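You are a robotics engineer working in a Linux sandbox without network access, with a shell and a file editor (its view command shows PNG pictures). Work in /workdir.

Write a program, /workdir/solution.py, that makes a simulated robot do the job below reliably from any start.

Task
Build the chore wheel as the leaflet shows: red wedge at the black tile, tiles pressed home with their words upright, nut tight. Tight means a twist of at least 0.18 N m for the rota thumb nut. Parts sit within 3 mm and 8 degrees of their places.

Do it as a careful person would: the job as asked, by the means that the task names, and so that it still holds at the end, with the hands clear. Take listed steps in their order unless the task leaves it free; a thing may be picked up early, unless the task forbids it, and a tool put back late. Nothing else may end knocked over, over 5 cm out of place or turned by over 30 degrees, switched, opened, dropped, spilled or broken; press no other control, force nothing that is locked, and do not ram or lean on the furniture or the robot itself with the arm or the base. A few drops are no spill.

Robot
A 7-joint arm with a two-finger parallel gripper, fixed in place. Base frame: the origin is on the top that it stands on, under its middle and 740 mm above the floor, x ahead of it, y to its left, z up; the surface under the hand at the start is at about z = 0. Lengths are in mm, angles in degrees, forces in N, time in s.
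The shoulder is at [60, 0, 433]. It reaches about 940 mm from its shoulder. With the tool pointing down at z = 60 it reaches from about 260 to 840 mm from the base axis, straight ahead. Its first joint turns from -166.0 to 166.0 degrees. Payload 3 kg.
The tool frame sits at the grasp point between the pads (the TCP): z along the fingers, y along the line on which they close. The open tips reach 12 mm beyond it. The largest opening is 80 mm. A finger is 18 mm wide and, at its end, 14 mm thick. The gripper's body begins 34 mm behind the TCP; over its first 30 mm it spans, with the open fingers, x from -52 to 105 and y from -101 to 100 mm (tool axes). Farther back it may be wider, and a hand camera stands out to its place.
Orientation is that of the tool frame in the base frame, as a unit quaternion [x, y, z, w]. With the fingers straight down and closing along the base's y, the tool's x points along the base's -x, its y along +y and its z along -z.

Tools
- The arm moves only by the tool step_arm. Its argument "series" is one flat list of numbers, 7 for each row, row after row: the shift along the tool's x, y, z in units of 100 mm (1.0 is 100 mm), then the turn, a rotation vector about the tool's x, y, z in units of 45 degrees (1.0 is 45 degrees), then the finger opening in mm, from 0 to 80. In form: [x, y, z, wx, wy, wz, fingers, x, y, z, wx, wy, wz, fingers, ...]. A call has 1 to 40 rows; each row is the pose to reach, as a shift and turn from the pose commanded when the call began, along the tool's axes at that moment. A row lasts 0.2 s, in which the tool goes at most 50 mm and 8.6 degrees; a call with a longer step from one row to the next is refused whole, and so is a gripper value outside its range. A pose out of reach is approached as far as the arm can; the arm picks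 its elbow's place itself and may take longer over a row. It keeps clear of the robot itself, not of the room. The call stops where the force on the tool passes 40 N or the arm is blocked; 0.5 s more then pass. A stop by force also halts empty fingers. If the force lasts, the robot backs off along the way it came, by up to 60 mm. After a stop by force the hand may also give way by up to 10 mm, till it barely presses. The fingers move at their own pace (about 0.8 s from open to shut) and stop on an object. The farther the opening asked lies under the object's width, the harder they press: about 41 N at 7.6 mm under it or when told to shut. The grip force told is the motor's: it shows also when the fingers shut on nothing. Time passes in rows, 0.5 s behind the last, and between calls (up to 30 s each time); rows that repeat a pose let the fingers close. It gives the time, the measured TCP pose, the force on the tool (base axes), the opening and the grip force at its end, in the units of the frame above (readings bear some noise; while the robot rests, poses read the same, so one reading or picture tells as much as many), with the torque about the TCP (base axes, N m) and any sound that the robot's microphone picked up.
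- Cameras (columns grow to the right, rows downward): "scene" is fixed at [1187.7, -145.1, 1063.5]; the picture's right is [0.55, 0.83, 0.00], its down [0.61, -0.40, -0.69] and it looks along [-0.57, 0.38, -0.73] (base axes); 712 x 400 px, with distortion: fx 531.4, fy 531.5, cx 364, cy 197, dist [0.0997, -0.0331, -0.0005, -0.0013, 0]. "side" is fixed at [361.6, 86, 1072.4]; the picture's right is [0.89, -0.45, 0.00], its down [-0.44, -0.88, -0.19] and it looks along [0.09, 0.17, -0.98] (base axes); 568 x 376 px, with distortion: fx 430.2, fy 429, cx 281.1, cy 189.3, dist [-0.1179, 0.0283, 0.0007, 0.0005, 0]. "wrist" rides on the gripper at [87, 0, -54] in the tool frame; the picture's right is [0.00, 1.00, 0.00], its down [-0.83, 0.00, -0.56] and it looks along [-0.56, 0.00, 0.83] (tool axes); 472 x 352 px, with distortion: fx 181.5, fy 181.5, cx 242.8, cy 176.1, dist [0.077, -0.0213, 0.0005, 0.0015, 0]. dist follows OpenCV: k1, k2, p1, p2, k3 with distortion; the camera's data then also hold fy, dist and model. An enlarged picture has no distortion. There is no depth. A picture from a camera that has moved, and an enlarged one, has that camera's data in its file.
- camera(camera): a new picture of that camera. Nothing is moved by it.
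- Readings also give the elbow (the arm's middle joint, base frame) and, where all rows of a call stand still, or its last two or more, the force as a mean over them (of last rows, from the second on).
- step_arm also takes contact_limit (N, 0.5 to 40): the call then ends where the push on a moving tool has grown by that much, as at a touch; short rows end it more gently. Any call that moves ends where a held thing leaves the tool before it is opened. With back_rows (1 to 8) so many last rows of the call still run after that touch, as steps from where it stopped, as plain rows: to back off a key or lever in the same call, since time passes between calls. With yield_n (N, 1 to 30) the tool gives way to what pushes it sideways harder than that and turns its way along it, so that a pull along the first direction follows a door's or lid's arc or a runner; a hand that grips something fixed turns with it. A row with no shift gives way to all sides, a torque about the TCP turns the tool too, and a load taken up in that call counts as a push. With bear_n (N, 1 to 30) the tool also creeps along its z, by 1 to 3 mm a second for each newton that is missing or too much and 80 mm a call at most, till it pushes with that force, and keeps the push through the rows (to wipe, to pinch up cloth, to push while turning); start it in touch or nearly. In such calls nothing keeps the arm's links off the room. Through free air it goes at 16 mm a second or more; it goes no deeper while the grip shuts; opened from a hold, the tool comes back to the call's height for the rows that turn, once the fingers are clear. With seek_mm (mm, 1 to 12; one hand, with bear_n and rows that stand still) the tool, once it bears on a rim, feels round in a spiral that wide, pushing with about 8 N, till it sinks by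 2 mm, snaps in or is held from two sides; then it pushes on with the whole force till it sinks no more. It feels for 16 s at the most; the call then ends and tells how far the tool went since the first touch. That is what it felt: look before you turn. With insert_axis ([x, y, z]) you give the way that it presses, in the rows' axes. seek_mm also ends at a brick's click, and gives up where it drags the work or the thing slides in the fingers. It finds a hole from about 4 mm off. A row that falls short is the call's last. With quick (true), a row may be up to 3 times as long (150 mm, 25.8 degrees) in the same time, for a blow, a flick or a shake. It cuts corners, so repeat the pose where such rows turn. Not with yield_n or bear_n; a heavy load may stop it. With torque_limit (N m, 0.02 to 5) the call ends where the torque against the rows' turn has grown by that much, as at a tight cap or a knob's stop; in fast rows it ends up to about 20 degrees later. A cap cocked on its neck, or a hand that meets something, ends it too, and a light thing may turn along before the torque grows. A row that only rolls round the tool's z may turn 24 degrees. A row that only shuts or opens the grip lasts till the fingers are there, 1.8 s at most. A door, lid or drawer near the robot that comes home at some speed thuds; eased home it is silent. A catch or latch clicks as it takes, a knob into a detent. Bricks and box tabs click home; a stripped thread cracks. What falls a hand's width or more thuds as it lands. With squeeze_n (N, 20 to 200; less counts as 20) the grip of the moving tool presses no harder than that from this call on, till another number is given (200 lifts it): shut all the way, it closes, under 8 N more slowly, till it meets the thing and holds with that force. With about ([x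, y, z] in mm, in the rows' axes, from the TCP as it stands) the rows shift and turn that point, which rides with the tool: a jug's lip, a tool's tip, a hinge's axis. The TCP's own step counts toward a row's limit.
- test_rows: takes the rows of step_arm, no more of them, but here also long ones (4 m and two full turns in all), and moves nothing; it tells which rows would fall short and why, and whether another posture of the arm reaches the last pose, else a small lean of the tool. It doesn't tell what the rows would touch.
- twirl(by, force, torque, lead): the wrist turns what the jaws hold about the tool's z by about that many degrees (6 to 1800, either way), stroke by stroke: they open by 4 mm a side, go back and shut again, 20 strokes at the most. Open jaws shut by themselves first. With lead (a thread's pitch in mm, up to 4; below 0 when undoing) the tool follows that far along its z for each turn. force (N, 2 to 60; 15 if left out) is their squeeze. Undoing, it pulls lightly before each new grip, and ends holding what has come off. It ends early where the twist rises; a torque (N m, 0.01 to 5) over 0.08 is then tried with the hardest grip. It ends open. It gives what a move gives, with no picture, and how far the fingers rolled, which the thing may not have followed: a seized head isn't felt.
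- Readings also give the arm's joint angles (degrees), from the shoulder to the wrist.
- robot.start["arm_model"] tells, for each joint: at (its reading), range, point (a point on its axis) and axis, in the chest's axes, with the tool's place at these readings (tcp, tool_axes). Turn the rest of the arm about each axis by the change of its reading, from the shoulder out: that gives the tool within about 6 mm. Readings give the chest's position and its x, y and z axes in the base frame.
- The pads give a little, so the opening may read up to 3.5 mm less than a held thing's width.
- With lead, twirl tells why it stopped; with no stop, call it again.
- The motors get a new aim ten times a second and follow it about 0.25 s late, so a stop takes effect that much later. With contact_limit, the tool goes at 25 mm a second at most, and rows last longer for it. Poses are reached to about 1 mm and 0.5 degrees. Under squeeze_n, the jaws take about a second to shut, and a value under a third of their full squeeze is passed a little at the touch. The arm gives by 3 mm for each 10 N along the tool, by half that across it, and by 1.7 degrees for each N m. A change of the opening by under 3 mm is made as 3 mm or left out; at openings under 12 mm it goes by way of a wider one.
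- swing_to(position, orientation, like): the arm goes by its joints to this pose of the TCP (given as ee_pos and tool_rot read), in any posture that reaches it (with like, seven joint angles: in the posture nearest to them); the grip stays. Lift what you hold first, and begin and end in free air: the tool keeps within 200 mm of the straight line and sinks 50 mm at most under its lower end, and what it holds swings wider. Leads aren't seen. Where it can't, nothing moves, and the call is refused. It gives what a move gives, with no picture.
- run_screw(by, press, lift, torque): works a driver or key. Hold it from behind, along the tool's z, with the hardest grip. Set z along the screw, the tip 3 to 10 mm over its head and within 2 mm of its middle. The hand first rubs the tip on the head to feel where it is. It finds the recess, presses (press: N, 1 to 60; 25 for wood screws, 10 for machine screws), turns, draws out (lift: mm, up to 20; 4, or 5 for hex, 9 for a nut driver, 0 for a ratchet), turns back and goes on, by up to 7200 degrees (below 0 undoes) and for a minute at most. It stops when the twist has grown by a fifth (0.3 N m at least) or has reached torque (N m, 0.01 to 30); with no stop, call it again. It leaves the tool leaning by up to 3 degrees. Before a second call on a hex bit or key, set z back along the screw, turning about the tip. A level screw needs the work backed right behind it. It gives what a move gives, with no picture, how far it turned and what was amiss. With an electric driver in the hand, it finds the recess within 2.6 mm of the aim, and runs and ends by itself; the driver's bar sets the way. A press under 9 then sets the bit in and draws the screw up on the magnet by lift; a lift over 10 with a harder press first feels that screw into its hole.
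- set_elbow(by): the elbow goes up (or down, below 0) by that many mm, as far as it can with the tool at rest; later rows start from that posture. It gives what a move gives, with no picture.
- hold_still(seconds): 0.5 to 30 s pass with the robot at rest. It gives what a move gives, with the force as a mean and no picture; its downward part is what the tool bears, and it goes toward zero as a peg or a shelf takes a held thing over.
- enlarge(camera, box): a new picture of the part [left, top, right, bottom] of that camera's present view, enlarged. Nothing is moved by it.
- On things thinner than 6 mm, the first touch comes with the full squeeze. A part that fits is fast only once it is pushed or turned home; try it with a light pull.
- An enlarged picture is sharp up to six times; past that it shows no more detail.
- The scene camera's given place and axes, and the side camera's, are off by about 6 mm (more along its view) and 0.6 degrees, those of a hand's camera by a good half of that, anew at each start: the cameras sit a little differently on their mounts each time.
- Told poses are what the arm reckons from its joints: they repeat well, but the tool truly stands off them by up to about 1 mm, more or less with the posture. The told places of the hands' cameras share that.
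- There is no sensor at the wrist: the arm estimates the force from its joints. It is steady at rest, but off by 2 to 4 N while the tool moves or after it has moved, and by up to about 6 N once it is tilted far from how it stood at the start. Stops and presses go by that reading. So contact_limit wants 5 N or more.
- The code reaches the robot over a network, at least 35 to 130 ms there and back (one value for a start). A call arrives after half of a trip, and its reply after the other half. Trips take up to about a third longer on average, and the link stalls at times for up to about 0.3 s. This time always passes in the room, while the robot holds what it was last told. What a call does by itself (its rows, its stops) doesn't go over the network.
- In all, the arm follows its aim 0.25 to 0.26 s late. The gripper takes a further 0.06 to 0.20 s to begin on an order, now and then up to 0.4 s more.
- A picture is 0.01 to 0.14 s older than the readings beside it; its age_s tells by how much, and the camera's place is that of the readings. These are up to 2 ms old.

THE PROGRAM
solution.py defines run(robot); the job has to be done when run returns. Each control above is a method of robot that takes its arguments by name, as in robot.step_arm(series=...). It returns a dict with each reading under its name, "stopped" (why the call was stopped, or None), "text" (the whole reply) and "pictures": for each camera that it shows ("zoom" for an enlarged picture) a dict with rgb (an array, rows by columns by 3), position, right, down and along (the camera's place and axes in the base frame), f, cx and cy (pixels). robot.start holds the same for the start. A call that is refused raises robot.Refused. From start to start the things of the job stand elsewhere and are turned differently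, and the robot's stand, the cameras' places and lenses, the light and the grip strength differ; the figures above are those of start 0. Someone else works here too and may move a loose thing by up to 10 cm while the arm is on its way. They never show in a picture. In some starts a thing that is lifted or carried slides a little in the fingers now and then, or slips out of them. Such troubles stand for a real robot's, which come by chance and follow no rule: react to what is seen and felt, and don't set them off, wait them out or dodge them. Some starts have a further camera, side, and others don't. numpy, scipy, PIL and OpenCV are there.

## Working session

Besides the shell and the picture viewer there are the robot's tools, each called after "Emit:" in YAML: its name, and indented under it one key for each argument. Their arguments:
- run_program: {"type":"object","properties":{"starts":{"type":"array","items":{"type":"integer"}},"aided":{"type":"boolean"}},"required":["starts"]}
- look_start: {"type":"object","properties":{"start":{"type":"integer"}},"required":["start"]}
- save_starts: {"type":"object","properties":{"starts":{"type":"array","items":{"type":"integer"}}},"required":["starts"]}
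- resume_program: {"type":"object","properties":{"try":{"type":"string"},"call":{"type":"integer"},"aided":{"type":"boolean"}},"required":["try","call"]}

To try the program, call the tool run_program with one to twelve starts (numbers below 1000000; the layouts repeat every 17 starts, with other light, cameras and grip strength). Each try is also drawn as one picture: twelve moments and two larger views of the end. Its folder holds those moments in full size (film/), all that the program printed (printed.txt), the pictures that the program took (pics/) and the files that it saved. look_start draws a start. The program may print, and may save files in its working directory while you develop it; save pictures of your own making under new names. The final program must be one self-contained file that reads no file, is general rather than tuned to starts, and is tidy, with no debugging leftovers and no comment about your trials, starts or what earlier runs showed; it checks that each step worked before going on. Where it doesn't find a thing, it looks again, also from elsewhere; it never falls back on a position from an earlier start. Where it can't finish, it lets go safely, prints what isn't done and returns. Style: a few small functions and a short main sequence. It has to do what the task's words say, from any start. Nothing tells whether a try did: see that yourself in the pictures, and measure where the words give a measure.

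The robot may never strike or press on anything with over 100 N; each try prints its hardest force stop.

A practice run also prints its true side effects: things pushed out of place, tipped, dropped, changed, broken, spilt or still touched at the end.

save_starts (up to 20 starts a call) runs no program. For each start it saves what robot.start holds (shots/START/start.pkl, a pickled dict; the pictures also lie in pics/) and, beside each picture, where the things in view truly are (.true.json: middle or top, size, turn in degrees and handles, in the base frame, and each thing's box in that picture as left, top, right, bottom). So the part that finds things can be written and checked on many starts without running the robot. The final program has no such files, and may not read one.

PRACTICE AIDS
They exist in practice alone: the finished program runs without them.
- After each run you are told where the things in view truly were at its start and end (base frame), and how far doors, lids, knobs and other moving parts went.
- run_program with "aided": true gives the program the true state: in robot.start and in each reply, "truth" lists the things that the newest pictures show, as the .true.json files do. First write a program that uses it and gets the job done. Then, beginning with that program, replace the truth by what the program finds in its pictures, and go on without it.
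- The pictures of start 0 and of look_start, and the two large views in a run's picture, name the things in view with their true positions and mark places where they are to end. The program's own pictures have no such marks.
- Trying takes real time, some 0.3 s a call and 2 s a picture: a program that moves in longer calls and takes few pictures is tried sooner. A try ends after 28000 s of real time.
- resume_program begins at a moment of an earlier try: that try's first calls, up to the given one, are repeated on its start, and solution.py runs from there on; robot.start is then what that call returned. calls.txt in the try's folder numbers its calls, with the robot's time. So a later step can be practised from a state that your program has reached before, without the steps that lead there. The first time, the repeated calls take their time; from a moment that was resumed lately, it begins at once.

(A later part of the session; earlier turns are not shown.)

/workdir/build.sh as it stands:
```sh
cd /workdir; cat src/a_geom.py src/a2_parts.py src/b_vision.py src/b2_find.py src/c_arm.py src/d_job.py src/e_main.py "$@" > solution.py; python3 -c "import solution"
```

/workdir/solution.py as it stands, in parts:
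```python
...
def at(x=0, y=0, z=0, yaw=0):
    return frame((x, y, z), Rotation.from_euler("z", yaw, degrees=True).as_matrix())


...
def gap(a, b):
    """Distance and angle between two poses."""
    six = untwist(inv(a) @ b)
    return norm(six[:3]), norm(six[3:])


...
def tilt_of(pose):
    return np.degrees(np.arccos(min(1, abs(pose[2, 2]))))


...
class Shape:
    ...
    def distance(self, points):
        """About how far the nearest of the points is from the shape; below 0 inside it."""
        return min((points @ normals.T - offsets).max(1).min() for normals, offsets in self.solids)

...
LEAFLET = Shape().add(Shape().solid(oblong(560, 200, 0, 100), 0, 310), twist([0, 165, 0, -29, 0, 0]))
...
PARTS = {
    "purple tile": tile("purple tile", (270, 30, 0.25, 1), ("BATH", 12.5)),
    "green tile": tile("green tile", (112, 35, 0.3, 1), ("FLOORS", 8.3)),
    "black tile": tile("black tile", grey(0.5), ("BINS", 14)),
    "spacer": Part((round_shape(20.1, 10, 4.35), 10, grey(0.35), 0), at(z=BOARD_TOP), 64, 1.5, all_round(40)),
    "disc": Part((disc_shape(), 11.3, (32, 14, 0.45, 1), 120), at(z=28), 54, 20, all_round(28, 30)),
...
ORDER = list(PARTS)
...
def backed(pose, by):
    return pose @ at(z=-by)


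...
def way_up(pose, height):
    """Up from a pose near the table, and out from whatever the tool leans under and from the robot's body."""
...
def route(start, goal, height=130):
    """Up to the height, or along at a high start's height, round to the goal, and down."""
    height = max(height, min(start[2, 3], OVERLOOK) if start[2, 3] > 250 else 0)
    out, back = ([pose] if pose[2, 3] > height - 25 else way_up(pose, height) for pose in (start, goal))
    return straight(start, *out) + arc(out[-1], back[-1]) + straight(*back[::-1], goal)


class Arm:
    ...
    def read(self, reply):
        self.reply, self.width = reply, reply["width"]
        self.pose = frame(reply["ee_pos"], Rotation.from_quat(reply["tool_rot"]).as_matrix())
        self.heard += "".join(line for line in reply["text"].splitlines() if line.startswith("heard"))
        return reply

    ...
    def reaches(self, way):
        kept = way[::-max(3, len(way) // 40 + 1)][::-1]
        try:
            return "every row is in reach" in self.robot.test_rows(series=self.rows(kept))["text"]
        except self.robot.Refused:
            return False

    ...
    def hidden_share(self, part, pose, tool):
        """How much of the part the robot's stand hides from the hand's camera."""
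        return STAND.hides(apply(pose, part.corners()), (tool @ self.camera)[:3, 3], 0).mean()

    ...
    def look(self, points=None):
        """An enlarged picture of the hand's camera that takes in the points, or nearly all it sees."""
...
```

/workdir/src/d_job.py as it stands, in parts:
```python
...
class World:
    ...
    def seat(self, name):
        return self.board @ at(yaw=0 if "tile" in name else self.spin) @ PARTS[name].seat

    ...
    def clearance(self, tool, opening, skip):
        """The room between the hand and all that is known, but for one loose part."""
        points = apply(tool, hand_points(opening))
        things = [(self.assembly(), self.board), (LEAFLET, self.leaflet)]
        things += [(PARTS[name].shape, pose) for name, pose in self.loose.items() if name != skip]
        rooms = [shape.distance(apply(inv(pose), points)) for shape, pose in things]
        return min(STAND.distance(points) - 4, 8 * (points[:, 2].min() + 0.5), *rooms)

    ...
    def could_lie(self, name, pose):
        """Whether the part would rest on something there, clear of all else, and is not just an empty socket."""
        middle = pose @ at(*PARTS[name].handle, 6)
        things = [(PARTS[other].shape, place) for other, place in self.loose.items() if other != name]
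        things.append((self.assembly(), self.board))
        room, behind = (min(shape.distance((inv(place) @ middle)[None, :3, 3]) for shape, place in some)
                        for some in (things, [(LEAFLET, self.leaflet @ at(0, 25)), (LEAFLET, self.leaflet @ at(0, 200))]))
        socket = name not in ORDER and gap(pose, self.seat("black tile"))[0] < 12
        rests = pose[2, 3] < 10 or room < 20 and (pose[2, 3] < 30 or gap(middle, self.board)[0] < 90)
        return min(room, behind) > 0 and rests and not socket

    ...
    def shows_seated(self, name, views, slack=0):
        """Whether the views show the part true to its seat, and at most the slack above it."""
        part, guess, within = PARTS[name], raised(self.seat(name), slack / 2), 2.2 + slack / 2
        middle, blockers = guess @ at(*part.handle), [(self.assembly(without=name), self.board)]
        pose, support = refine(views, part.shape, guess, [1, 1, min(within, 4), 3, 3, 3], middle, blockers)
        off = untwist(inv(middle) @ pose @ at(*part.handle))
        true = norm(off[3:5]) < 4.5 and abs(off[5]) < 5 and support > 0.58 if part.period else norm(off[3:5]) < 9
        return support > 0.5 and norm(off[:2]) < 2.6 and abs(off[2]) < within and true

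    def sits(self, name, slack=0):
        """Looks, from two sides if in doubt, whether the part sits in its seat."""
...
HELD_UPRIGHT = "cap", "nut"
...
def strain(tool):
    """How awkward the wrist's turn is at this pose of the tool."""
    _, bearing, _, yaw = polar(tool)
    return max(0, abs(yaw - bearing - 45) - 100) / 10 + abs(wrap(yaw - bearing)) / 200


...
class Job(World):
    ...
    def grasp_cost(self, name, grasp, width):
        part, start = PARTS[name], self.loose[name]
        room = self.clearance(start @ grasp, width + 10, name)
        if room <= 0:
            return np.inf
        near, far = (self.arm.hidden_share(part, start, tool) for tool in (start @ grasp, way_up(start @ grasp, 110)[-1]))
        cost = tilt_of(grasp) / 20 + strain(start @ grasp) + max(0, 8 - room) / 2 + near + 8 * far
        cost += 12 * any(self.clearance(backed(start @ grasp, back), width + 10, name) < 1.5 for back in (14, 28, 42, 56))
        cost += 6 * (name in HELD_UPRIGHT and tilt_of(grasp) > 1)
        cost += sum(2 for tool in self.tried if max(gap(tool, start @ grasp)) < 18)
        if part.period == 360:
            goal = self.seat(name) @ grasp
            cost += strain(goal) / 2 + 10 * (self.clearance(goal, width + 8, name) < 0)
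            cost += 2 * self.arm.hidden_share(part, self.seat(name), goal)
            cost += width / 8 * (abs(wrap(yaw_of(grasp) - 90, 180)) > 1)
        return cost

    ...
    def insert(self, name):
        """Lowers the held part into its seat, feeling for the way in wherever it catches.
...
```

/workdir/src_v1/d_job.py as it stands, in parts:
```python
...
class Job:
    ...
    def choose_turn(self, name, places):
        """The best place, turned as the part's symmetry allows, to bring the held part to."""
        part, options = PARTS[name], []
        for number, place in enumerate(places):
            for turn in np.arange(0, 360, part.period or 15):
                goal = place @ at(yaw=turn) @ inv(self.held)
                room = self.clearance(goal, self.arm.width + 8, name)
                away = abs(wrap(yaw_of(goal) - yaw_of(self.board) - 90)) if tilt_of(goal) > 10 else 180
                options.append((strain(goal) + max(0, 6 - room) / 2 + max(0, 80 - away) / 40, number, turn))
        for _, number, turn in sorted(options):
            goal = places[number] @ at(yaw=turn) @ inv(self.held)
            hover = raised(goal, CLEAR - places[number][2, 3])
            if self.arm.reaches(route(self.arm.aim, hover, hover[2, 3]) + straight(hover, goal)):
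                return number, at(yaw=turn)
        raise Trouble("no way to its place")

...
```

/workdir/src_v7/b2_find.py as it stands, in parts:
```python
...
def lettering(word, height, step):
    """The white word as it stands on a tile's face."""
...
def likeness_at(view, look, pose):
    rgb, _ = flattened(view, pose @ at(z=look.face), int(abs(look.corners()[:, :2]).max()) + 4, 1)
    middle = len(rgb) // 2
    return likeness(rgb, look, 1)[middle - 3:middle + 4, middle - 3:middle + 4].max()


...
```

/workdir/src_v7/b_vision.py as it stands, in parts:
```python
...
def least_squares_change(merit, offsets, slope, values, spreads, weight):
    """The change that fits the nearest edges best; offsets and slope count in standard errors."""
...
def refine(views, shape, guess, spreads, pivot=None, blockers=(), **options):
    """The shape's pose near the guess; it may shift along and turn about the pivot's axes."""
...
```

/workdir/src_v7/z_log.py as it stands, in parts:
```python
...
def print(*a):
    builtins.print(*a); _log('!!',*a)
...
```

```bash
cd /workdir && python3 - <<'E'
import sys; sys.path.insert(0,'/workdir'); from sub import sub
sub('d_job.py','support > 0.58 if part.period','support > 0.6 if part.period')
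E
awk 'length>120{print FILENAME":"FNR": "$0}' src/[a-e]*.py; sh build.sh; python3 - <<'E'
import ast,re
s=open('/workdir/solution.py').read(); t=ast.parse(s)
names=[n.name for n in ast.walk(t) if isinstance(n,(ast.FunctionDef,ast.ClassDef))]+[x.id for n in t.body if isinstance(n,ast.Assign) for g in n.targets for x in ast.walk(g) if isinstance(x,ast.Name)]
print([n for n in set(names) if len(re.findall(r'\b'+n+r'\b',s))<2])
print(sorted(((n.end_lineno-n.lineno+1,n.name) for n in ast.walk(t) if isinstance(n,ast.FunctionDef)),reverse=True)[:6])
E
```

```text
src/b2_find.py:54:     return cv2.matchTemplate(cv2.copyMakeBorder(image, rows, rows, columns, columns, cv2.BORDER_CONSTANT), stencil, method)
src/b2_find.py:61:         strokes = (image - cv2.GaussianBlur(image, (0, 0), 3 / step) for image in (rgb.min(2), lettering(*look.word, step)))
src/b_vision.py:116:             change, support = least_squares_change(merit, offsets / error, slope / error, values, spreads, 25 * len(lines))
src/d_job.py:144:         shows = support > least and likeness_at(view, part, pose) > 0.58 and (name in ORDER or self.could_lie(name, pose))
src/d_job.py:163:                         for some in (things, [(LEAFLET, self.leaflet @ at(0, 25)), (LEAFLET, self.leaflet @ at(0, 200))]))
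src/d_job.py:178:         self.loose = {name: pose for name, pose in self.loose.items() if norm(self.last_seen[name.split(",")[0]] - spot) > 130}
src/d_job.py:210:             (pose, support), (slid, rival) = (refine(views, part.shape, guess, spreads, arm.pose, blockers) for spreads in (
src/d_job.py:218:         """Measures the board in a wide and a close picture of the part's seat; gives the wheel's shift and the views."""
src/d_job.py:247:         strays = [name for name in self.built if "wedge" in name and not (self.shows_seated(name, views) or self.sits(name))]
src/d_job.py:298:         near, far = (self.arm.hidden_share(part, start, tool) for tool in (start @ grasp, way_up(start @ grasp, 110)[-1]))
src/d_job.py:300:         cost += 12 * any(self.clearance(backed(start @ grasp, back), width + 10, name) < 1.5 for back in (14, 28, 42, 56))
src/d_job.py:372:             return strain(goal) + max(0, 6 - self.clearance(goal, self.arm.width + 8, name)) / 2 + max(0, 80 - away) / 40
src/d_job.py:462:         """Takes a tipped part with the hand leaning far, from a corner of the board, and rolls it onto its next side."""
src/d_job.py:467:             return self.clearance(place @ grasp, width + 10, form) > 1 and self.arm.reaches(route(self.arm.aim, place @ grasp))
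['run']
[(29, 'fit'), (20, 'straighten_wheel'), (20, 'pick'), (20, 'bring'), (18, 'is_home'), (17, 'calibrate')]
```

```bash
cd /workdir && python3 - <<'E'
import sys; sys.path.insert(0,'/workdir'); from sub import sub
sub('b2_find.py','''    return cv2.matchTemplate(cv2.copyMakeBorder(image, rows, rows, columns, columns, cv2.BORDER_CONSTANT), stencil, method)
''','''    framed = cv2.copyMakeBorder(image, rows, rows, columns, columns, cv2.BORDER_CONSTANT)
    return cv2.matchTemplate(framed, stencil, method)
''')
sub('b2_find.py','''        strokes = (image - cv2.GaussianBlur(image, (0, 0), 3 / step) for image in (rgb.min(2), lettering(*look.word, step)))
''','''        images = rgb.min(2), lettering(*look.word, step)
        strokes = (image - cv2.GaussianBlur(image, (0, 0), 3 / step) for image in images)
''')
sub('b_vision.py','''least_squares_change(merit, offsets / error, slope / error, values, spreads, 25 * len(lines))
''','''least_squares_change(merit, offsets / error, slope / error, values, spreads,
                                                   25 * len(lines))
''')
sub('d_job.py','''        shows = support > least and likeness_at(view, part, pose) > 0.58 and (name in ORDER or self.could_lie(name, pose))
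''','''        possible = name in ORDER or self.could_lie(name, pose)
        shows = possible and support > least and likeness_at(view, part, pose) > 0.58
''')
sub('d_job.py','''        room, behind = (min(shape.distance((inv(place) @ middle)[None, :3, 3]) for shape, place in some)
                        for some in (things, [(LEAFLET, self.leaflet @ at(0, 25)), (LEAFLET, self.leaflet @ at(0, 200))]))
''','''        leaflets = [(LEAFLET, self.leaflet @ at(0, back)) for back in (25, 200)]
        room, behind = (min(shape.distance((inv(place) @ middle)[None, :3, 3]) for shape, place in some)
                        for some in (things, leaflets))
''')
sub('d_job.py','''self.loose.items() if norm(self.last_seen[name.split(",")[0]] - spot) > 130}''','''self.loose.items()
                      if norm(self.last_seen[name.split(",")[0]] - spot) > 130}''')
sub('d_job.py','''            (pose, support), (slid, rival) = (refine(views, part.shape, guess, spreads, arm.pose, blockers) for spreads in (
                [0.4, 0.8, 0.4, 0.5, 0.7, 0.7], margin * np.array([0.25, 0.1, 0.3, 0.15, 0.5, 0.5])))
''','''            narrow, wide = [0.4, 0.8, 0.4, 0.5, 0.7, 0.7], margin * np.array([0.25, 0.1, 0.3, 0.15, 0.5, 0.5])
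            pose, support = refine(views, part.shape, guess, narrow, arm.pose, blockers)
            slid, rival = refine(views, part.shape, guess, wide, arm.pose, blockers)
''')
sub('d_job.py',"""Measures the board in a wide and a close picture of the part's seat; gives the wheel's shift and the views.""","""Measures the board in a wide and a close view of the part's seat; gives the wheel's shift and the views.""")
sub('d_job.py','''        strays = [name for name in self.built if "wedge" in name and not (self.shows_seated(name, views) or self.sits(name))]
''','''        wedges = [name for name in self.built if "wedge" in name]
        strays = [name for name in wedges if not (self.shows_seated(name, views) or self.sits(name))]
''')
s=open('src/d_job.py').read()
a=s.index('        part, start = PARTS[name], self.loose[name]\n'); b=s.index('        if part.period == 360:\n            goal = self.seat(name) @ grasp')
sub('d_job.py',s[a:b],'''        part, start = PARTS[name], self.loose[name]
        tool = start @ grasp
        room = self.clearance(tool, width + 10, name)
        if room <= 0:
            return np.inf
        near, far = (self.arm.hidden_share(part, start, pose) for pose in (tool, way_up(tool, 110)[-1]))
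        cost = tilt_of(grasp) / 20 + strain(tool) + max(0, 8 - room) / 2 + near + 8 * far
        cost += 12 * any(self.clearance(backed(tool, back), width + 10, name) < 1.5 for back in (14, 28, 42, 56))
        cost += 6 * (name in HELD_UPRIGHT and tilt_of(grasp) > 1)
        cost += sum(2 for earlier in self.tried if max(gap(earlier, tool)) < 18)
''')
sub('d_job.py','''            return strain(goal) + max(0, 6 - self.clearance(goal, self.arm.width + 8, name)) / 2 + max(0, 80 - away) / 40
''','''            room = self.clearance(goal, self.arm.width + 8, name)
            return strain(goal) + max(0, 6 - room) / 2 + max(0, 80 - away) / 40
''')
sub('d_job.py','Takes a tipped part with the hand leaning far, from a corner of the board, and rolls it onto its next side.','Takes a tipped part from a corner of the board, the hand leaning far, and rolls it onto its next side.')
sub('d_job.py','''            return self.clearance(place @ grasp, width + 10, form) > 1 and self.arm.reaches(route(self.arm.aim, place @ grasp))
''','''            tool = place @ grasp
            return self.clearance(tool, width + 10, form) > 1 and self.arm.reaches(route(self.arm.aim, tool))
''')
E
awk 'length>120{print FILENAME":"FNR": "length}' src/[a-e]*.py; diff <(cat src_v7/[a-e]*.py) <(cat src/[a-e]*.py) | grep -c '^[<>]'; sh build.sh src/z_log.py; python3 -c "import runpy;runpy.run_path('/workdir/solution.py')"; rm -rf src_v8; cp -r src src_v8
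```

```text
88
```

Emit:
run_program:
  starts: [114,115,116,117,118,119,120,121,122,123,124,125]

```text
start 114: the program ran to its end; ended at 844 s after 412 calls; force stops 0; side effects: none; picture: runs/068_start114/film.png
truly, at the start (base frame, mm): rota board middle [251.0, -242.0, 41.0], turned -97.0 degrees; nylon spacer middle [188.0, -23.0, 9.0], turned 90.0 degrees; rota disc middle [315.0, 45.0, 23.0], turned -90.0 degrees; hub cap middle [188.0, 113.0, 17.0], turned 90.0 degrees; red room wedge middle [184.0, -486.0, 17.0], turned -90.0 degrees; yellow room wedge middle [346.0, -486.0, 17.0], turned -90.0 degrees; blue room wedge middle [265.0, -486.0, 17.0], turned -90.0 degrees; rota thumb nut middle [188.0, 45.0, 12.0], turned 90.0 degrees; black bins tile middle [179.0, -596.0, 13.0], turned 0.0 degrees; green floors tile middle [351.0, -596.0, 13.0], turned 0.0 degrees; purple bath tile middle [265.0, -596.0, 13.0], turned 0.0 degrees; chore wheel leaflet middle [543.0, -284.0, 133.0], turned -87.0 degrees; hulled strawberry middle [740.0, -400.0, 187.0], turned 90.0 degrees; hulled strawberry middle [790.0, -400.0, 187.0], turned 90.0 degrees; green t-shirt middle [538.0, 129.0, 46.0], its own corners (two of the hem, then the upper outer ends) [[637.0, 86.0, 2.0], [605.0, 105.0, 2.0], [635.0, 169.0, 31.0], [635.0, 155.0, 4.0]], the middle of its top edge [480.0, 150.0, 79.0], 12% lying open; blender dial middle [765.0, -557.0, 217.0], turned to 0.0 degrees (shut 0.0, open 90.0)
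truly, at the end (base frame, mm): rota board middle [251.0, -232.0, 41.0], turned -104.0 degrees; nylon spacer middle [232.0, -228.0, 23.0], turned -13.0 degrees; rota disc middle [232.0, -227.0, 47.0], turned -105.0 degrees; hub cap middle [231.0, -228.0, 58.0], turned -31.0 degrees; red room wedge middle [271.0, -237.0, 46.0], turned -105.0 degrees; yellow room wedge middle [204.0, -256.0, 46.0], turned 135.0 degrees; blue room wedge middle [221.0, -188.0, 46.0], turned 15.0 degrees; rota thumb nut middle [232.0, -227.0, 79.0], turned -47.0 degrees; black bins tile middle [326.0, -251.0, 27.0], turned -104.0 degrees; green floors tile middle [142.0, -302.0, 27.0], turned -104.0 degrees; purple bath tile middle [187.0, -119.0, 27.0], turned -104.0 degrees; chore wheel leaflet middle [543.0, -284.0, 133.0], turned -87.0 degrees; grey piece tray middle [264.0, -526.0, 6.0], turned -90.0 degrees; grey disc tray middle [270.0, 45.0, 6.0], turned -90.0 degrees; blue network plug middle [447.0, -568.0, 7.0], turned 113.0 degrees; blue network plug middle [447.0, -608.0, 7.0], turned -61.0 degrees
truly, parts that move: blender dial turns from 0 (shut) to 90 (open) degrees: 0 at the start, 0 to 0 on the way, 0 at the end
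nut - the fingers met something
nut - the board is not where it was
The chore wheel is built and its nut is tight.

start 115: the program ran to its end; ended at 786 s after 388 calls; force stops 0; side effects: none; picture: runs/068_start115/film.png
truly, at the start (base frame, mm): rota board middle [293.0, 293.0, 41.0], turned 8.0 degrees; nylon spacer middle [74.0, 242.0, 9.0], turned -177.0 degrees; rota disc middle [-2.0, 365.0, 23.0], turned 3.0 degrees; hub cap middle [-62.0, 234.0, 17.0], turned -177.0 degrees; red room wedge middle [535.0, 239.0, 17.0], turned 0.0 degrees; yellow room wedge middle [535.0, 401.0, 17.0], turned 0.0 degrees; blue room wedge middle [535.0, 320.0, 17.0], turned 0.0 degrees; rota thumb nut middle [6.0, 238.0, 12.0], turned -177.0 degrees; black bins tile middle [645.0, 234.0, 13.0], turned 90.0 degrees; green floors tile middle [645.0, 406.0, 13.0], turned 90.0 degrees; purple bath tile middle [645.0, 320.0, 13.0], turned 90.0 degrees; grey piece tray middle [575.0, 320.0, 6.0], turned 0.0 degrees; red network plug middle [746.0, 381.0, 7.0], turned -32.0 degrees; blue network plug middle [618.0, 496.0, 7.0], turned -157.0 degrees; blue network plug middle [658.0, 496.0, 7.0], turned 29.0 degrees; red network plug middle [786.0, 381.0, 7.0], turned -59.0 degrees
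truly, at the end (base frame, mm): rota board middle [293.0, 290.0, 41.0], turned 8.0 degrees; nylon spacer middle [296.0, 271.0, 23.0], turned 112.0 degrees; rota disc middle [296.0, 271.0, 47.0], turned 6.0 degrees; hub cap middle [296.0, 271.0, 58.0], turned 137.0 degrees; red room wedge middle [291.0, 311.0, 46.0], turned 6.0 degrees; yellow room wedge middle [333.0, 255.0, 46.0], turned -114.0 degrees; blue room wedge middle [263.0, 248.0, 46.0], turned 126.0 degrees; rota thumb nut middle [296.0, 270.0, 79.0], turned 85.0 degrees; black bins tile middle [283.0, 367.0, 27.0], turned 7.0 degrees; green floors tile middle [398.0, 214.0, 27.0], turned 8.0 degrees; purple bath tile middle [212.0, 189.0, 27.0], turned 8.0 degrees; chore wheel leaflet middle [269.0, 590.0, 133.0], turned 5.0 degrees; grey piece tray middle [575.0, 320.0, 6.0], turned 0.0 degrees; grey disc tray middle [1.0, 320.0, 6.0], turned 3.0 degrees; blue network plug middle [618.0, 496.0, 7.0], turned -157.0 degrees
The chore wheel is built and its nut is tight.

start 116: the program ran to its end; ended at 795 s after 403 calls; force stops 0; side effects: none; picture: runs/068_start116/film.png
truly, at the start (base frame, mm): rota board middle [377.0, 356.0, 41.0], turned 1.0 degrees; nylon spacer middle [173.0, 238.0, 9.0], turned 180.0 degrees; rota disc middle [105.0, 365.0, 23.0], turned 0.0 degrees; hub cap middle [37.0, 238.0, 17.0], turned 180.0 degrees; red room wedge middle [615.0, 231.0, 17.0], turned -6.0 degrees; yellow room wedge middle [633.0, 392.0, 17.0], turned -6.0 degrees; blue room wedge middle [624.0, 311.0, 17.0], turned -6.0 degrees; rota thumb nut middle [105.0, 238.0, 12.0], turned 180.0 degrees; black bins tile middle [724.0, 213.0, 13.0], turned 84.0 degrees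; green floors tile middle [743.0, 384.0, 13.0], turned 84.0 degrees; purple bath tile middle [733.0, 299.0, 13.0], turned 84.0 degrees; chore wheel leaflet middle [373.0, 611.0, 133.0], turned 2.0 degrees; green t-shirt middle [21.0, 588.0, 46.0], its own corners (two of the hem, then the upper outer ends) [[64.0, 687.0, 2.0], [46.0, 655.0, 2.0], [-18.0, 686.0, 31.0], [-4.0, 685.0, 4.0]], the middle of its top edge [0.0, 530.0, 79.0], 12% lying open; grey disc tray middle [105.0, 320.0, 6.0], turned 0.0 degrees
truly, at the end (base frame, mm): rota board middle [372.0, 358.0, 41.0], turned 1.0 degrees; nylon spacer middle [373.0, 338.0, 23.0], turned 136.0 degrees; rota disc middle [373.0, 338.0, 47.0], turned 1.0 degrees; hub cap middle [373.0, 338.0, 58.0], turned 132.0 degrees; red room wedge middle [372.0, 378.0, 46.0], turned 1.0 degrees; yellow room wedge middle [408.0, 319.0, 46.0], turned -119.0 degrees; blue room wedge middle [339.0, 316.0, 46.0], turned 121.0 degrees; rota thumb nut middle [373.0, 338.0, 79.0], turned 91.0 degrees; black bins tile middle [371.0, 435.0, 27.0], turned 1.0 degrees; green floors tile middle [468.0, 270.0, 27.0], turned 1.0 degrees; purple bath tile middle [280.0, 266.0, 27.0], turned 1.0 degrees; chore wheel leaflet middle [373.0, 611.0, 133.0], turned 2.0 degrees; grey disc tray middle [105.0, 320.0, 6.0], turned 0.0 degrees; grey piece tray middle [664.0, 306.0, 6.0], turned -6.0 degrees; blue network plug middle [718.0, 496.0, 7.0], turned -157.0 degrees; blue network plug middle [758.0, 496.0, 7.0], turned 29.0 degrees
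green tile - the fingers met something
disc - it slipped out of the fingers
The chore wheel is built and its nut is tight.

start 117: the program ran to its end; ended at 799 s after 396 calls; force stops 0; side effects: none; picture: runs/068_start117/film.png
truly, at the start (base frame, mm): rota board middle [261.0, -383.0, 41.0], turned -86.0 degrees; nylon spacer middle [188.0, -173.0, 9.0], turned 90.0 degrees; rota disc middle [315.0, -105.0, 23.0], turned -90.0 degrees; hub cap middle [188.0, -37.0, 17.0], turned 90.0 degrees; red room wedge middle [190.0, -635.0, 17.0], turned -90.0 degrees; yellow room wedge middle [352.0, -635.0, 17.0], turned -90.0 degrees; blue room wedge middle [271.0, -635.0, 17.0], turned -90.0 degrees; rota thumb nut middle [188.0, -105.0, 12.0], turned 90.0 degrees; black bins tile middle [184.0, -745.0, 13.0], turned 0.0 degrees; green floors tile middle [356.0, -745.0, 13.0], turned 0.0 degrees; purple bath tile middle [270.0, -745.0, 13.0], turned 0.0 degrees
truly, at the end (base frame, mm): rota board middle [261.0, -382.0, 41.0], turned -86.0 degrees; nylon spacer middle [241.0, -384.0, 23.0], turned 79.0 degrees; rota disc middle [241.0, -384.0, 47.0], turned -86.0 degrees; hub cap middle [241.0, -384.0, 58.0], turned -45.0 degrees; red room wedge middle [281.0, -381.0, 46.0], turned -86.0 degrees; yellow room wedge middle [224.0, -420.0, 46.0], turned 154.0 degrees; blue room wedge middle [219.0, -351.0, 46.0], turned 34.0 degrees; rota thumb nut middle [241.0, -384.0, 79.0], turned 36.0 degrees; black bins tile middle [338.0, -377.0, 27.0], turned -86.0 degrees; green floors tile middle [178.0, -482.0, 27.0], turned -85.0 degrees; purple bath tile middle [165.0, -295.0, 27.0], turned -86.0 degrees; chore wheel leaflet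 middle [519.0, -397.0, 133.0], turned -89.0 degrees; grey disc tray middle [270.0, -105.0, 6.0], turned -90.0 degrees; grey piece tray middle [270.0, -675.0, 6.0], turned -90.0 degrees; blue network plug middle [447.0, -718.0, 7.0], turned 113.0 degrees
green tile - it slipped out of the fingers
The chore wheel is built and its nut is tight.

start 118: the program ran to its end; ended at 722 s after 348 calls; force stops 0; side effects: none; picture: runs/068_start118/film.png
truly, at the start (base frame, mm): rota board middle [315.0, -248.0, 41.0], turned -90.0 degrees; nylon spacer middle [235.0, -30.0, 9.0], turned 87.0 degrees; rota disc middle [366.0, 32.0, 23.0], turned -93.0 degrees; hub cap middle [243.0, 106.0, 17.0], turned 87.0 degrees; red room wedge middle [240.0, -483.0, 17.0], turned -90.0 degrees; yellow room wedge middle [402.0, -482.0, 17.0], turned -90.0 degrees; blue room wedge middle [321.0, -482.0, 17.0], turned -90.0 degrees; rota thumb nut middle [239.0, 38.0, 12.0], turned 87.0 degrees; black bins tile middle [235.0, -593.0, 13.0], turned 0.0 degrees; green floors tile middle [407.0, -592.0, 13.0], turned 0.0 degrees; purple bath tile middle [321.0, -592.0, 13.0], turned 0.0 degrees; chore wheel leaflet middle [584.0, -226.0, 133.0], turned -92.0 degrees; grey disc tray middle [321.0, 34.0, 6.0], turned -93.0 degrees; hulled strawberry middle [790.0, -400.0, 187.0], turned 90.0 degrees
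truly, at the end (base frame, mm): rota board middle [313.0, -246.0, 41.0], turned -91.0 degrees; nylon spacer middle [293.0, -245.0, 23.0], turned -49.0 degrees; rota disc middle [293.0, -246.0, 47.0], turned -91.0 degrees; hub cap middle [294.0, -245.0, 58.0], turned -134.0 degrees; red room wedge middle [333.0, -246.0, 46.0], turned -91.0 degrees; yellow room wedge middle [273.0, -280.0, 46.0], turned 149.0 degrees; blue room wedge middle [274.0, -211.0, 46.0], turned 29.0 degrees; rota thumb nut middle [293.0, -246.0, 79.0], turned -125.0 degrees; black bins tile middle [390.0, -247.0, 27.0], turned -91.0 degrees; green floors tile middle [222.0, -339.0, 27.0], turned -91.0 degrees; purple bath tile middle [224.0, -151.0, 27.0], turned -91.0 degrees; chore wheel leaflet middle [584.0, -226.0, 133.0], turned -92.0 degrees; grey piece tray middle [321.0, -522.0, 6.0], turned -90.0 degrees; grey disc tray middle [321.0, 34.0, 6.0], turned -93.0 degrees; blue network plug middle [497.0, -568.0, 7.0], turned 113.0 degrees; blue network plug middle [497.0, -608.0, 7.0], turned -61.0 degrees
green tile - the arm fell short
The chore wheel is built and its nut is tight.

start 119: the program ran to its end; ended at 714 s after 354 calls; force stops 0; side effects: none; picture: runs/068_start119/film.png
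truly, at the start (base frame, mm): rota board middle [387.0, 317.0, 41.0], turned -4.0 degrees; nylon spacer middle [173.0, 238.0, 9.0], turned 180.0 degrees; rota disc middle [105.0, 365.0, 23.0], turned 0.0 degrees; hub cap middle [37.0, 238.0, 17.0], turned 180.0 degrees; red room wedge middle [629.0, 241.0, 17.0], turned -4.0 degrees; yellow room wedge middle [640.0, 403.0, 17.0], turned -4.0 degrees; blue room wedge middle [635.0, 322.0, 17.0], turned -4.0 degrees; rota thumb nut middle [105.0, 238.0, 12.0], turned 180.0 degrees; black bins tile middle [739.0, 228.0, 13.0], turned 86.0 degrees; green floors tile middle [750.0, 400.0, 13.0], turned 86.0 degrees; purple bath tile middle [745.0, 314.0, 13.0], turned 86.0 degrees
truly, at the end (base frame, mm): rota board middle [385.0, 317.0, 41.0], turned -4.0 degrees; nylon spacer middle [383.0, 297.0, 23.0], turned 85.0 degrees; rota disc middle [383.0, 297.0, 47.0], turned -4.0 degrees; hub cap middle [384.0, 297.0, 58.0], turned 85.0 degrees; red room wedge middle [386.0, 337.0, 46.0], turned -5.0 degrees; yellow room wedge middle [416.0, 274.0, 46.0], turned -124.0 degrees; blue room wedge middle [347.0, 280.0, 46.0], turned 116.0 degrees; rota thumb nut middle [383.0, 297.0, 79.0], turned 84.0 degrees; black bins tile middle [390.0, 394.0, 27.0], turned -4.0 degrees; green floors tile middle [472.0, 220.0, 27.0], turned -4.0 degrees; purple bath tile middle [284.0, 235.0, 27.0], turned -4.0 degrees; chore wheel leaflet middle [364.0, 619.0, 133.0], turned 1.0 degrees; grey disc tray middle [105.0, 320.0, 6.0], turned 0.0 degrees; grey piece tray middle [675.0, 319.0, 6.0], turned -4.0 degrees; blue network plug middle [718.0, 496.0, 7.0], turned -157.0 degrees
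The chore wheel is built and its nut is tight.

start 120: the program ran to its end; ended at 768 s after 374 calls; force stops 0; side effects: none; picture: runs/068_start120/film.png
truly, at the start (base frame, mm): rota board middle [304.0, 305.0, 41.0], turned 1.0 degrees; nylon spacer middle [76.0, 242.0, 9.0], turned -179.0 degrees; rota disc middle [6.0, 368.0, 23.0], turned 1.0 degrees; hub cap middle [-59.0, 239.0, 17.0], turned -179.0 degrees; red room wedge middle [535.0, 239.0, 17.0], turned 0.0 degrees; yellow room wedge middle [535.0, 401.0, 17.0], turned 0.0 degrees; blue room wedge middle [535.0, 320.0, 17.0], turned 0.0 degrees; rota thumb nut middle [9.0, 241.0, 12.0], turned -179.0 degrees; black bins tile middle [645.0, 234.0, 13.0], turned 90.0 degrees; green floors tile middle [645.0, 406.0, 13.0], turned 90.0 degrees; purple bath tile middle [645.0, 320.0, 13.0], turned 90.0 degrees; grey piece tray middle [575.0, 320.0, 6.0], turned 0.0 degrees; blue network plug middle [618.0, 496.0, 7.0], turned -157.0 degrees; chore wheel leaflet middle [352.0, 612.0, 133.0], turned 2.0 degrees; blue network plug middle [658.0, 496.0, 7.0], turned 29.0 degrees; red network plug middle [746.0, 381.0, 7.0], turned -32.0 degrees
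truly, at the end (base frame, mm): rota board middle [302.0, 305.0, 41.0], turned 1.0 degrees; nylon spacer middle [302.0, 285.0, 23.0], turned 106.0 degrees; rota disc middle [302.0, 284.0, 47.0], turned 1.0 degrees; hub cap middle [302.0, 285.0, 58.0], turned 96.0 degrees; red room wedge middle [301.0, 324.0, 46.0], turned 1.0 degrees; yellow room wedge middle [337.0, 264.0, 46.0], turned -118.0 degrees; blue room wedge middle [268.0, 263.0, 46.0], turned 121.0 degrees; rota thumb nut middle [302.0, 285.0, 79.0], turned 75.0 degrees; black bins tile middle [301.0, 382.0, 27.0], turned 1.0 degrees; green floors tile middle [397.0, 216.0, 27.0], turned 1.0 degrees; purple bath tile middle [209.0, 214.0, 27.0], turned 1.0 degrees; grey piece tray middle [575.0, 320.0, 6.0], turned 0.0 degrees; chore wheel leaflet middle [352.0, 612.0, 133.0], turned 2.0 degrees; grey disc tray middle [7.0, 323.0, 6.0], turned 1.0 degrees; blue network plug middle [618.0, 496.0, 7.0], turned -157.0 degrees; blue network plug middle [658.0, 496.0, 7.0], turned 29.0 degrees
The chore wheel is built and its nut is tight.

start 121: the program ran to its end; ended at 739 s after 365 calls; force stops 0; side effects: none; picture: runs/068_start121/film.png
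truly, at the start (base frame, mm): rota board middle [383.0, 291.0, 41.0], turned -4.0 degrees; nylon spacer middle [174.0, 244.0, 9.0], turned -177.0 degrees; rota disc middle [100.0, 368.0, 23.0], turned 3.0 degrees; hub cap middle [38.0, 238.0, 17.0], turned -177.0 degrees; red room wedge middle [632.0, 234.0, 17.0], turned 1.0 degrees; yellow room wedge middle [629.0, 395.0, 17.0], turned 1.0 degrees; blue room wedge middle [631.0, 314.0, 17.0], turned 1.0 degrees; rota thumb nut middle [106.0, 241.0, 12.0], turned -177.0 degrees; black bins tile middle [742.0, 230.0, 13.0], turned 91.0 degrees; green floors tile middle [739.0, 402.0, 13.0], turned 91.0 degrees; purple bath tile middle [741.0, 316.0, 13.0], turned 91.0 degrees; chore wheel leaflet middle [446.0, 587.0, 133.0], turned 2.0 degrees; grey disc tray middle [102.0, 323.0, 6.0], turned 3.0 degrees
truly, at the end (base frame, mm): rota board middle [382.0, 290.0, 41.0], turned -4.0 degrees; nylon spacer middle [381.0, 270.0, 23.0], turned 104.0 degrees; rota disc middle [381.0, 270.0, 47.0], turned -3.0 degrees; hub cap middle [380.0, 271.0, 58.0], turned 133.0 degrees; red room wedge middle [383.0, 310.0, 46.0], turned -3.0 degrees; yellow room wedge middle [414.0, 248.0, 46.0], turned -123.0 degrees; blue room wedge middle [345.0, 252.0, 46.0], turned 117.0 degrees; rota thumb nut middle [381.0, 270.0, 79.0], turned 87.0 degrees; black bins tile middle [387.0, 367.0, 27.0], turned -3.0 degrees; green floors tile middle [470.0, 195.0, 27.0], turned -4.0 degrees; purple bath tile middle [282.0, 206.0, 27.0], turned -3.0 degrees; chore wheel leaflet middle [446.0, 587.0, 133.0], turned 2.0 degrees; grey disc tray middle [102.0, 323.0, 6.0], turned 3.0 degrees; grey piece tray middle [671.0, 315.0, 6.0],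 turned 1.0 degrees; blue network plug middle [718.0, 496.0, 7.0], turned -157.0 degrees
The chore wheel is built and its nut is tight.

start 122: the program ran to its end; ended at 1558 s after 660 calls; force stops 0; side effects: none; picture: runs/068_start122/film.png
truly, at the start (base frame, mm): rota board middle [325.0, 289.0, 41.0], turned -1.0 degrees; nylon spacer middle [123.0, 238.0, 9.0], turned 180.0 degrees; rota disc middle [55.0, 365.0, 23.0], turned 0.0 degrees; hub cap middle [-13.0, 238.0, 17.0], turned 180.0 degrees; red room wedge middle [577.0, 234.0, 17.0], turned -6.0 degrees; yellow room wedge middle [594.0, 396.0, 17.0], turned -6.0 degrees; blue room wedge middle [585.0, 315.0, 17.0], turned -6.0 degrees; rota thumb nut middle [55.0, 238.0, 12.0], turned 180.0 degrees; black bins tile middle [686.0, 218.0, 13.0], turned 84.0 degrees; green floors tile middle [703.0, 389.0, 13.0], turned 84.0 degrees; purple bath tile middle [695.0, 303.0, 13.0], turned 84.0 degrees; grey piece tray middle [625.0, 310.0, 6.0], turned -6.0 degrees; chore wheel leaflet middle [388.0, 603.0, 133.0], turned -1.0 degrees; blue network plug middle [668.0, 496.0, 7.0], turned -157.0 degrees; blue network plug middle [708.0, 496.0, 7.0], turned 29.0 degrees; yellow network plug middle [732.0, 496.0, 7.0], turned -96.0 degrees
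truly, at the end (base frame, mm): rota board middle [325.0, 289.0, 41.0], turned -1.0 degrees; nylon spacer middle [123.0, 238.0, 9.0], turned 180.0 degrees; rota disc middle [55.0, 365.0, 23.0], turned 0.0 degrees; hub cap middle [-13.0, 238.0, 17.0], turned 180.0 degrees; red room wedge middle [577.0, 234.0, 17.0], turned -6.0 degrees; yellow room wedge middle [594.0, 396.0, 17.0], turned -6.0 degrees; blue room wedge middle [585.0, 315.0, 17.0], turned -6.0 degrees; rota thumb nut middle [55.0, 238.0, 12.0], turned 180.0 degrees; black bins tile middle [686.0, 218.0, 13.0], turned 84.0 degrees; green floors tile middle [703.0, 389.0, 13.0], turned 84.0 degrees; purple bath tile middle [695.0, 303.0, 13.0], turned 84.0 degrees; grey piece tray middle [625.0, 310.0, 6.0], turned -6.0 degrees; red network plug middle [796.0, 381.0, 7.0], turned -32.0 degrees
purple tile - it was not found
purple tile - it was not found
purple tile - it was not found
purple tile - it was not found
purple tile - it was not found
purple tile - it was not found
purple tile - it was not found
purple tile - it was not found
purple tile - it was not found
purple tile - it was not found
purple tile - it was not found
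purple tile - it was not found
Not done (gave up): purple tile, green tile, black tile, spacer, disc, blue wedge, yellow wedge, red wedge, cap, nut

start 123: the program ran to its end; ended at 739 s after 373 calls; force stops 0; side effects: none; picture: runs/068_start123/film.png
truly, at the start (base frame, mm): rota board middle [392.0, 310.0, 41.0], turned -1.0 degrees; nylon spacer middle [183.0, 237.0, 9.0], turned -177.0 degrees; rota disc middle [108.0, 361.0, 23.0], turned 3.0 degrees; hub cap middle [47.0, 230.0, 17.0], turned -177.0 degrees; red room wedge middle [635.0, 239.0, 17.0], turned 0.0 degrees; yellow room wedge middle [635.0, 401.0, 17.0], turned 0.0 degrees; blue room wedge middle [635.0, 320.0, 17.0], turned 0.0 degrees; rota thumb nut middle [115.0, 234.0, 12.0], turned -177.0 degrees; black bins tile middle [745.0, 234.0, 13.0], turned 90.0 degrees; green floors tile middle [745.0, 406.0, 13.0], turned 90.0 degrees; purple bath tile middle [745.0, 320.0, 13.0], turned 90.0 degrees; grey disc tray middle [110.0, 316.0, 6.0], turned 3.0 degrees; chore wheel leaflet middle [438.0, 614.0, 133.0], turned 2.0 degrees; green t-shirt middle [21.0, 588.0, 46.0], its own corners (two of the hem, then the upper outer ends) [[64.0, 687.0, 2.0], [45.0, 655.0, 2.0], [-19.0, 685.0, 31.0], [-5.0, 685.0, 4.0]], the middle of its top edge [0.0, 530.0, 79.0], 12% lying open
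truly, at the end (base frame, mm): rota board middle [390.0, 309.0, 41.0], turned -1.0 degrees; nylon spacer middle [390.0, 289.0, 23.0], turned 108.0 degrees; rota disc middle [390.0, 289.0, 47.0], turned 1.0 degrees; hub cap middle [389.0, 289.0, 58.0], turned 136.0 degrees; red room wedge middle [389.0, 329.0, 46.0], turned 1.0 degrees; yellow room wedge middle [424.0, 269.0, 46.0], turned -119.0 degrees; blue room wedge middle [355.0, 268.0, 46.0], turned 121.0 degrees; rota thumb nut middle [390.0, 289.0, 79.0], turned 96.0 degrees; black bins tile middle [391.0, 386.0, 27.0], turned 0.0 degrees; green floors tile middle [483.0, 218.0, 27.0], turned -1.0 degrees; purple bath tile middle [295.0, 220.0, 27.0], turned 0.0 degrees; grey disc tray middle [110.0, 316.0, 6.0], turned 3.0 degrees; grey piece tray middle [675.0, 320.0, 6.0], turned 0.0 degrees; chore wheel leaflet middle [438.0, 614.0, 133.0], turned 2.0 degrees; blue network plug middle [718.0, 497.0, 7.0], turned -157.0 degrees
The chore wheel is built and its nut is tight.

start 124: the program ran to its end; ended at 750 s after 369 calls; force stops 0; side effects: none; picture: runs/068_start124/film.png
truly, at the start (base frame, mm): rota board middle [376.0, 335.0, 41.0], turned 0.0 degrees; nylon spacer middle [173.0, 238.0, 9.0], turned 180.0 degrees; rota disc middle [105.0, 365.0, 23.0], turned 0.0 degrees; hub cap middle [37.0, 238.0, 17.0], turned -180.0 degrees; red room wedge middle [630.0, 241.0, 17.0], turned -1.0 degrees; yellow room wedge middle [634.0, 403.0, 17.0], turned -1.0 degrees; blue room wedge middle [632.0, 322.0, 17.0], turned -1.0 degrees; rota thumb nut middle [105.0, 238.0, 12.0], turned -180.0 degrees; black bins tile middle [740.0, 234.0, 13.0], turned 89.0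 degrees; green floors tile middle [744.0, 406.0, 13.0], turned 89.0 degrees; purple bath tile middle [742.0, 320.0, 13.0], turned 89.0 degrees
truly, at the end (base frame, mm): rota board middle [383.0, 363.0, 41.0], turned 1.0 degrees; nylon spacer middle [383.0, 343.0, 23.0], turned 136.0 degrees; rota disc middle [384.0, 343.0, 47.0], turned 1.0 degrees; hub cap middle [383.0, 343.0, 58.0], turned 132.0 degrees; red room wedge middle [383.0, 383.0, 46.0], turned 1.0 degrees; yellow room wedge middle [419.0, 324.0, 46.0], turned -120.0 degrees; blue room wedge middle [349.0, 323.0, 46.0], turned 121.0 degrees; rota thumb nut middle [383.0, 343.0, 79.0], turned 74.0 degrees; black bins tile middle [381.0, 440.0, 27.0], turned 1.0 degrees; green floors tile middle [479.0, 275.0, 27.0], turned 1.0 degrees; purple bath tile middle [291.0, 271.0, 27.0], turned 2.0 degrees; chore wheel leaflet middle [384.0, 602.0, 133.0], turned 3.0 degrees; grey disc tray middle [105.0, 320.0, 6.0], turned 0.0 degrees; grey piece tray middle [672.0, 321.0, 6.0], turned -1.0 degrees; blue network plug middle [718.0, 497.0, 7.0], turned -157.0 degrees; blue network plug middle [758.0, 497.0, 7.0], turned 29.0 degrees
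setting up - the board was not made out
The chore wheel is built and its nut is tight.

start 125: the program ran to its end; ended at 419 s after 277 calls; force stops 0; side effects: none; picture: runs/068_start125/film.png
truly, at the start (base frame, mm): rota board middle [298.0, 302.0, 41.0], turned -3.0 degrees; nylon spacer middle [73.0, 238.0, 9.0], turned 180.0 degrees; rota disc middle [5.0, 365.0, 23.0], turned 0.0 degrees; hub cap middle [-63.0, 238.0, 17.0], turned 180.0 degrees; red room wedge middle [535.0, 239.0, 17.0], turned 0.0 degrees; yellow room wedge middle [535.0, 401.0, 17.0], turned 0.0 degrees; blue room wedge middle [535.0, 320.0, 17.0], turned 0.0 degrees; rota thumb nut middle [5.0, 238.0, 12.0], turned 180.0 degrees; black bins tile middle [645.0, 234.0, 13.0], turned 90.0 degrees; green floors tile middle [645.0, 406.0, 13.0], turned 90.0 degrees; purple bath tile middle [645.0, 320.0, 13.0], turned 90.0 degrees; grey piece tray middle [575.0, 320.0, 6.0], turned 0.0 degrees
truly, at the end (base frame, mm): rota board middle [298.0, 300.0, 41.0], turned -3.0 degrees; nylon spacer middle [48.0, 255.0, 9.0], turned -179.0 degrees; rota disc middle [5.0, 365.0, 23.0], turned 0.0 degrees; hub cap middle [-63.0, 238.0, 17.0], turned 180.0 degrees; red room wedge middle [535.0, 239.0, 17.0], turned 0.0 degrees; yellow room wedge middle [535.0, 401.0, 17.0], turned 0.0 degrees; blue room wedge middle [535.0, 320.0, 17.0], turned 0.0 degrees; rota thumb nut middle [5.0, 238.0, 12.0], turned 180.0 degrees; black bins tile middle [302.0, 377.0, 27.0], turned -3.0 degrees; green floors tile middle [387.0, 206.0, 27.0], turned -3.0 degrees; purple bath tile middle [199.0, 215.0, 27.0], turned -3.0 degrees; grey disc tray middle [5.0, 320.0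, 6.0], turned 0.0 degrees; green t-shirt middle [-79.0, 589.0, 46.0], its own corners (two of the hem, then the upper outer ends) [[-36.0, 687.0, 2.0], [-54.0, 655.0, 2.0], [-118.0, 686.0, 31.0], [-104.0, 685.0, 4.0]], the middle of its top edge [-100.0, 530.0, 79.0], 12% lying open; chore wheel leaflet middle [304.0, 575.0, 133.0], turned 0.0 degrees
spacer - the fingers met something
spacer - there is no way to take hold of it
spacer - there is no way to take hold of it
spacer - there is no way to take hold of it
spacer - there is no way to take hold of it
spacer - there is no way to take hold of it
spacer - there is no way to take hold of it
spacer - there is no way to take hold of it
spacer - there is no way to take hold of it
spacer - there is no way to take hold of it
spacer - there is no way to take hold of it
spacer - there is no way to take hold of it
Not done (gave up): spacer, disc, blue wedge, yellow wedge, red wedge, cap, nut
```

```bash
cd /workdir && sed -n 1,52p runs/068_start122/log.txt | cut -c1-130
```

```text
  [1] board_spots<find_board<set_up [-0.58 -1.41 -4.75  0.14  0.03 -0.63] 0.75
  [2] board_spots<find_board<set_up [-6.12 -0.78 -7.81  0.01 -0.24 -0.2 ] 0.43
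  [3] board_spots<find_board<set_up [-2.58  0.61  1.13  0.   -0.03  1.56] 0.4
  [4] board_spots<find_board<set_up [ 6.51 -2.    3.87  0.07  0.04 -0.35] 0.38
OVERLOOK [323.42 278.59  -0.  ] True t 11.7
  [5] find_board<set_up [ 1.18  2.85 -6.42 -0.01 -0.01 -1.43] 0.76
BOARD [324.6  266.45   0.  ] -1.434250486522481 spin 0
CALIB [324.98 268.43  -0.03] -1.2253131612938835 [ 88.63   0.1  -59.17]
OVERLOOK [ 55.26 284.2    0.  ] True t 48.9
  [6] examine<survey<set_up [-0.4   0.27  1.49  0.03  0.   -0.12] 0.9
SEEN disc [ 54.9 365.5   4.5] 0 0 sure 0.90 like 1.00
  [7] examine<survey<set_up [ 0.23  1.    0.98 -0.03  0.03  0.45] 0.91
SEEN cap [-13.5 238.7   4. ] 0 0 sure 0.91 like 1.00
  [8] examine<survey<set_up [-1.21 -4.49  0.22  0.02  0.   -1.01] 0.6
SEEN nut [ 54.  237.7   3.2] -1 0 sure 0.60 like 1.00
  [9] examine<survey<set_up [-1.71 -0.67 -0.03 -0.01  0.01 -0.69] 0.23
  [10] examine<survey<set_up [ -1.25  -0.43   4.31 -10.35   4.35   0.35] 0.28
NOT SEEN nut [119.5 246.    3. ] -1 0 sure 0.00 like 1.00
OVERLOOK [595.13 272.65  -0.  ] True t 64.4
  [11] examine<survey<set_up [-0.04  0.21  1.24 -0.05 -0.04 -1.01] 0.82
SEEN green tile [704.4 388.    4.2] 84 0 sure 1.82 like 0.86
  [12] examine<survey<set_up [ 0.58  0.99  1.71  0.01  0.01 -1.06] 0.89
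SEEN blue wedge [581.7 274.8   4.7] -6 0 sure 0.89 like 1.00
  [13] examine<survey<set_up [-2.25 -2.86  0.77 -0.   -0.01 -1.24] 0.37
  [14] examine<survey<set_up [-2.69 -2.68  2.8  -0.37 -3.43 -0.79] 0.41
NOT SEEN blue wedge [590.  351.3   3.8] 174 0 sure 0.00 like 1.00
  [15] examine<survey<set_up [ 2.08  2.44  1.44 -0.02  0.02 -1.12] 0.89
SEEN red wedge [573.1 194.2   4.5] -6 0 sure 0.89 like 1.00
  [16] examine<survey<set_up [ 0.22 -2.1  -0.26 -0.    0.   -2.47] 0.37
  [17] examine<survey<set_up [ 0.35 -1.95 -2.15  0.34  1.06 -2.42] 0.37
NOT SEEN red wedge [587.4 272.4   2.7] 173 0 sure 0.00 like 1.00
  [18] examine<survey<set_up [ 0.29  0.01  0.37  0.02  0.01 -1.18] 0.77
SEEN black tile [686.6 216.8   3.4] 84 0 sure 1.77 like 0.86
  [19] examine<survey<set_up [-0.81 -0.32  1.39  0.05  0.03 -1.09] 0.86
NOT SEEN black tile [695.3 302.4   4.4] -96 0 sure 0.00 like 0.39
OVERLOOK [324.98 268.43  -0.  ] True t 77.0
OVERLOOK [324.98 268.43  -0.  ] True t 86.1
OVERLOOK [325.2  278.42  -0.  ] True t 94.6
OVERLOOK [327.76 398.4   -0.  ] True t 109.4
OVERLOOK [321.35  98.46   0.  ] True t 117.5
OVERLOOK [ 55.26 284.2    0.  ] True t 130.0
  [20] examine<survey<find [-0.58 -1.17  1.3   0.03  0.   -0.02] 0.87
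SEEN disc [ 54.7 365.5   4.3] 0 0 sure 0.87 like 1.00
  [21] examine<survey<find [ 0.18 -0.56  1.07 -0.02  0.04 -1.45] 0.87
SEEN cap [-13.6 238.6   4.1] -1 0 sure 0.87 like 1.00
  [22] examine<survey<find [ 0.87 -2.08  0.79 -0.01  0.    0.33] 0.57
SEEN nut [ 54.6 238.6   3.8] 0 0 sure 0.57 like 0.96
  [23] examine<survey<find [ 2.91 -4.3   0.23 -0.01  0.   -1.66] 0.24
  [24] examine<survey<find [-1.6  -2.67  3.32 -7.88  3.45 -0.66] 0.27
NOT SEEN nut [124.2 243.9   3.2] -2 0 sure 0.00 like 1.00
OVERLOOK [595.13 272.65  -0.  ] True t 141.2
  [25] examine<survey<find [ 1.1  -0.39  0.82  0.02  0.01 -0.95] 0.91
```

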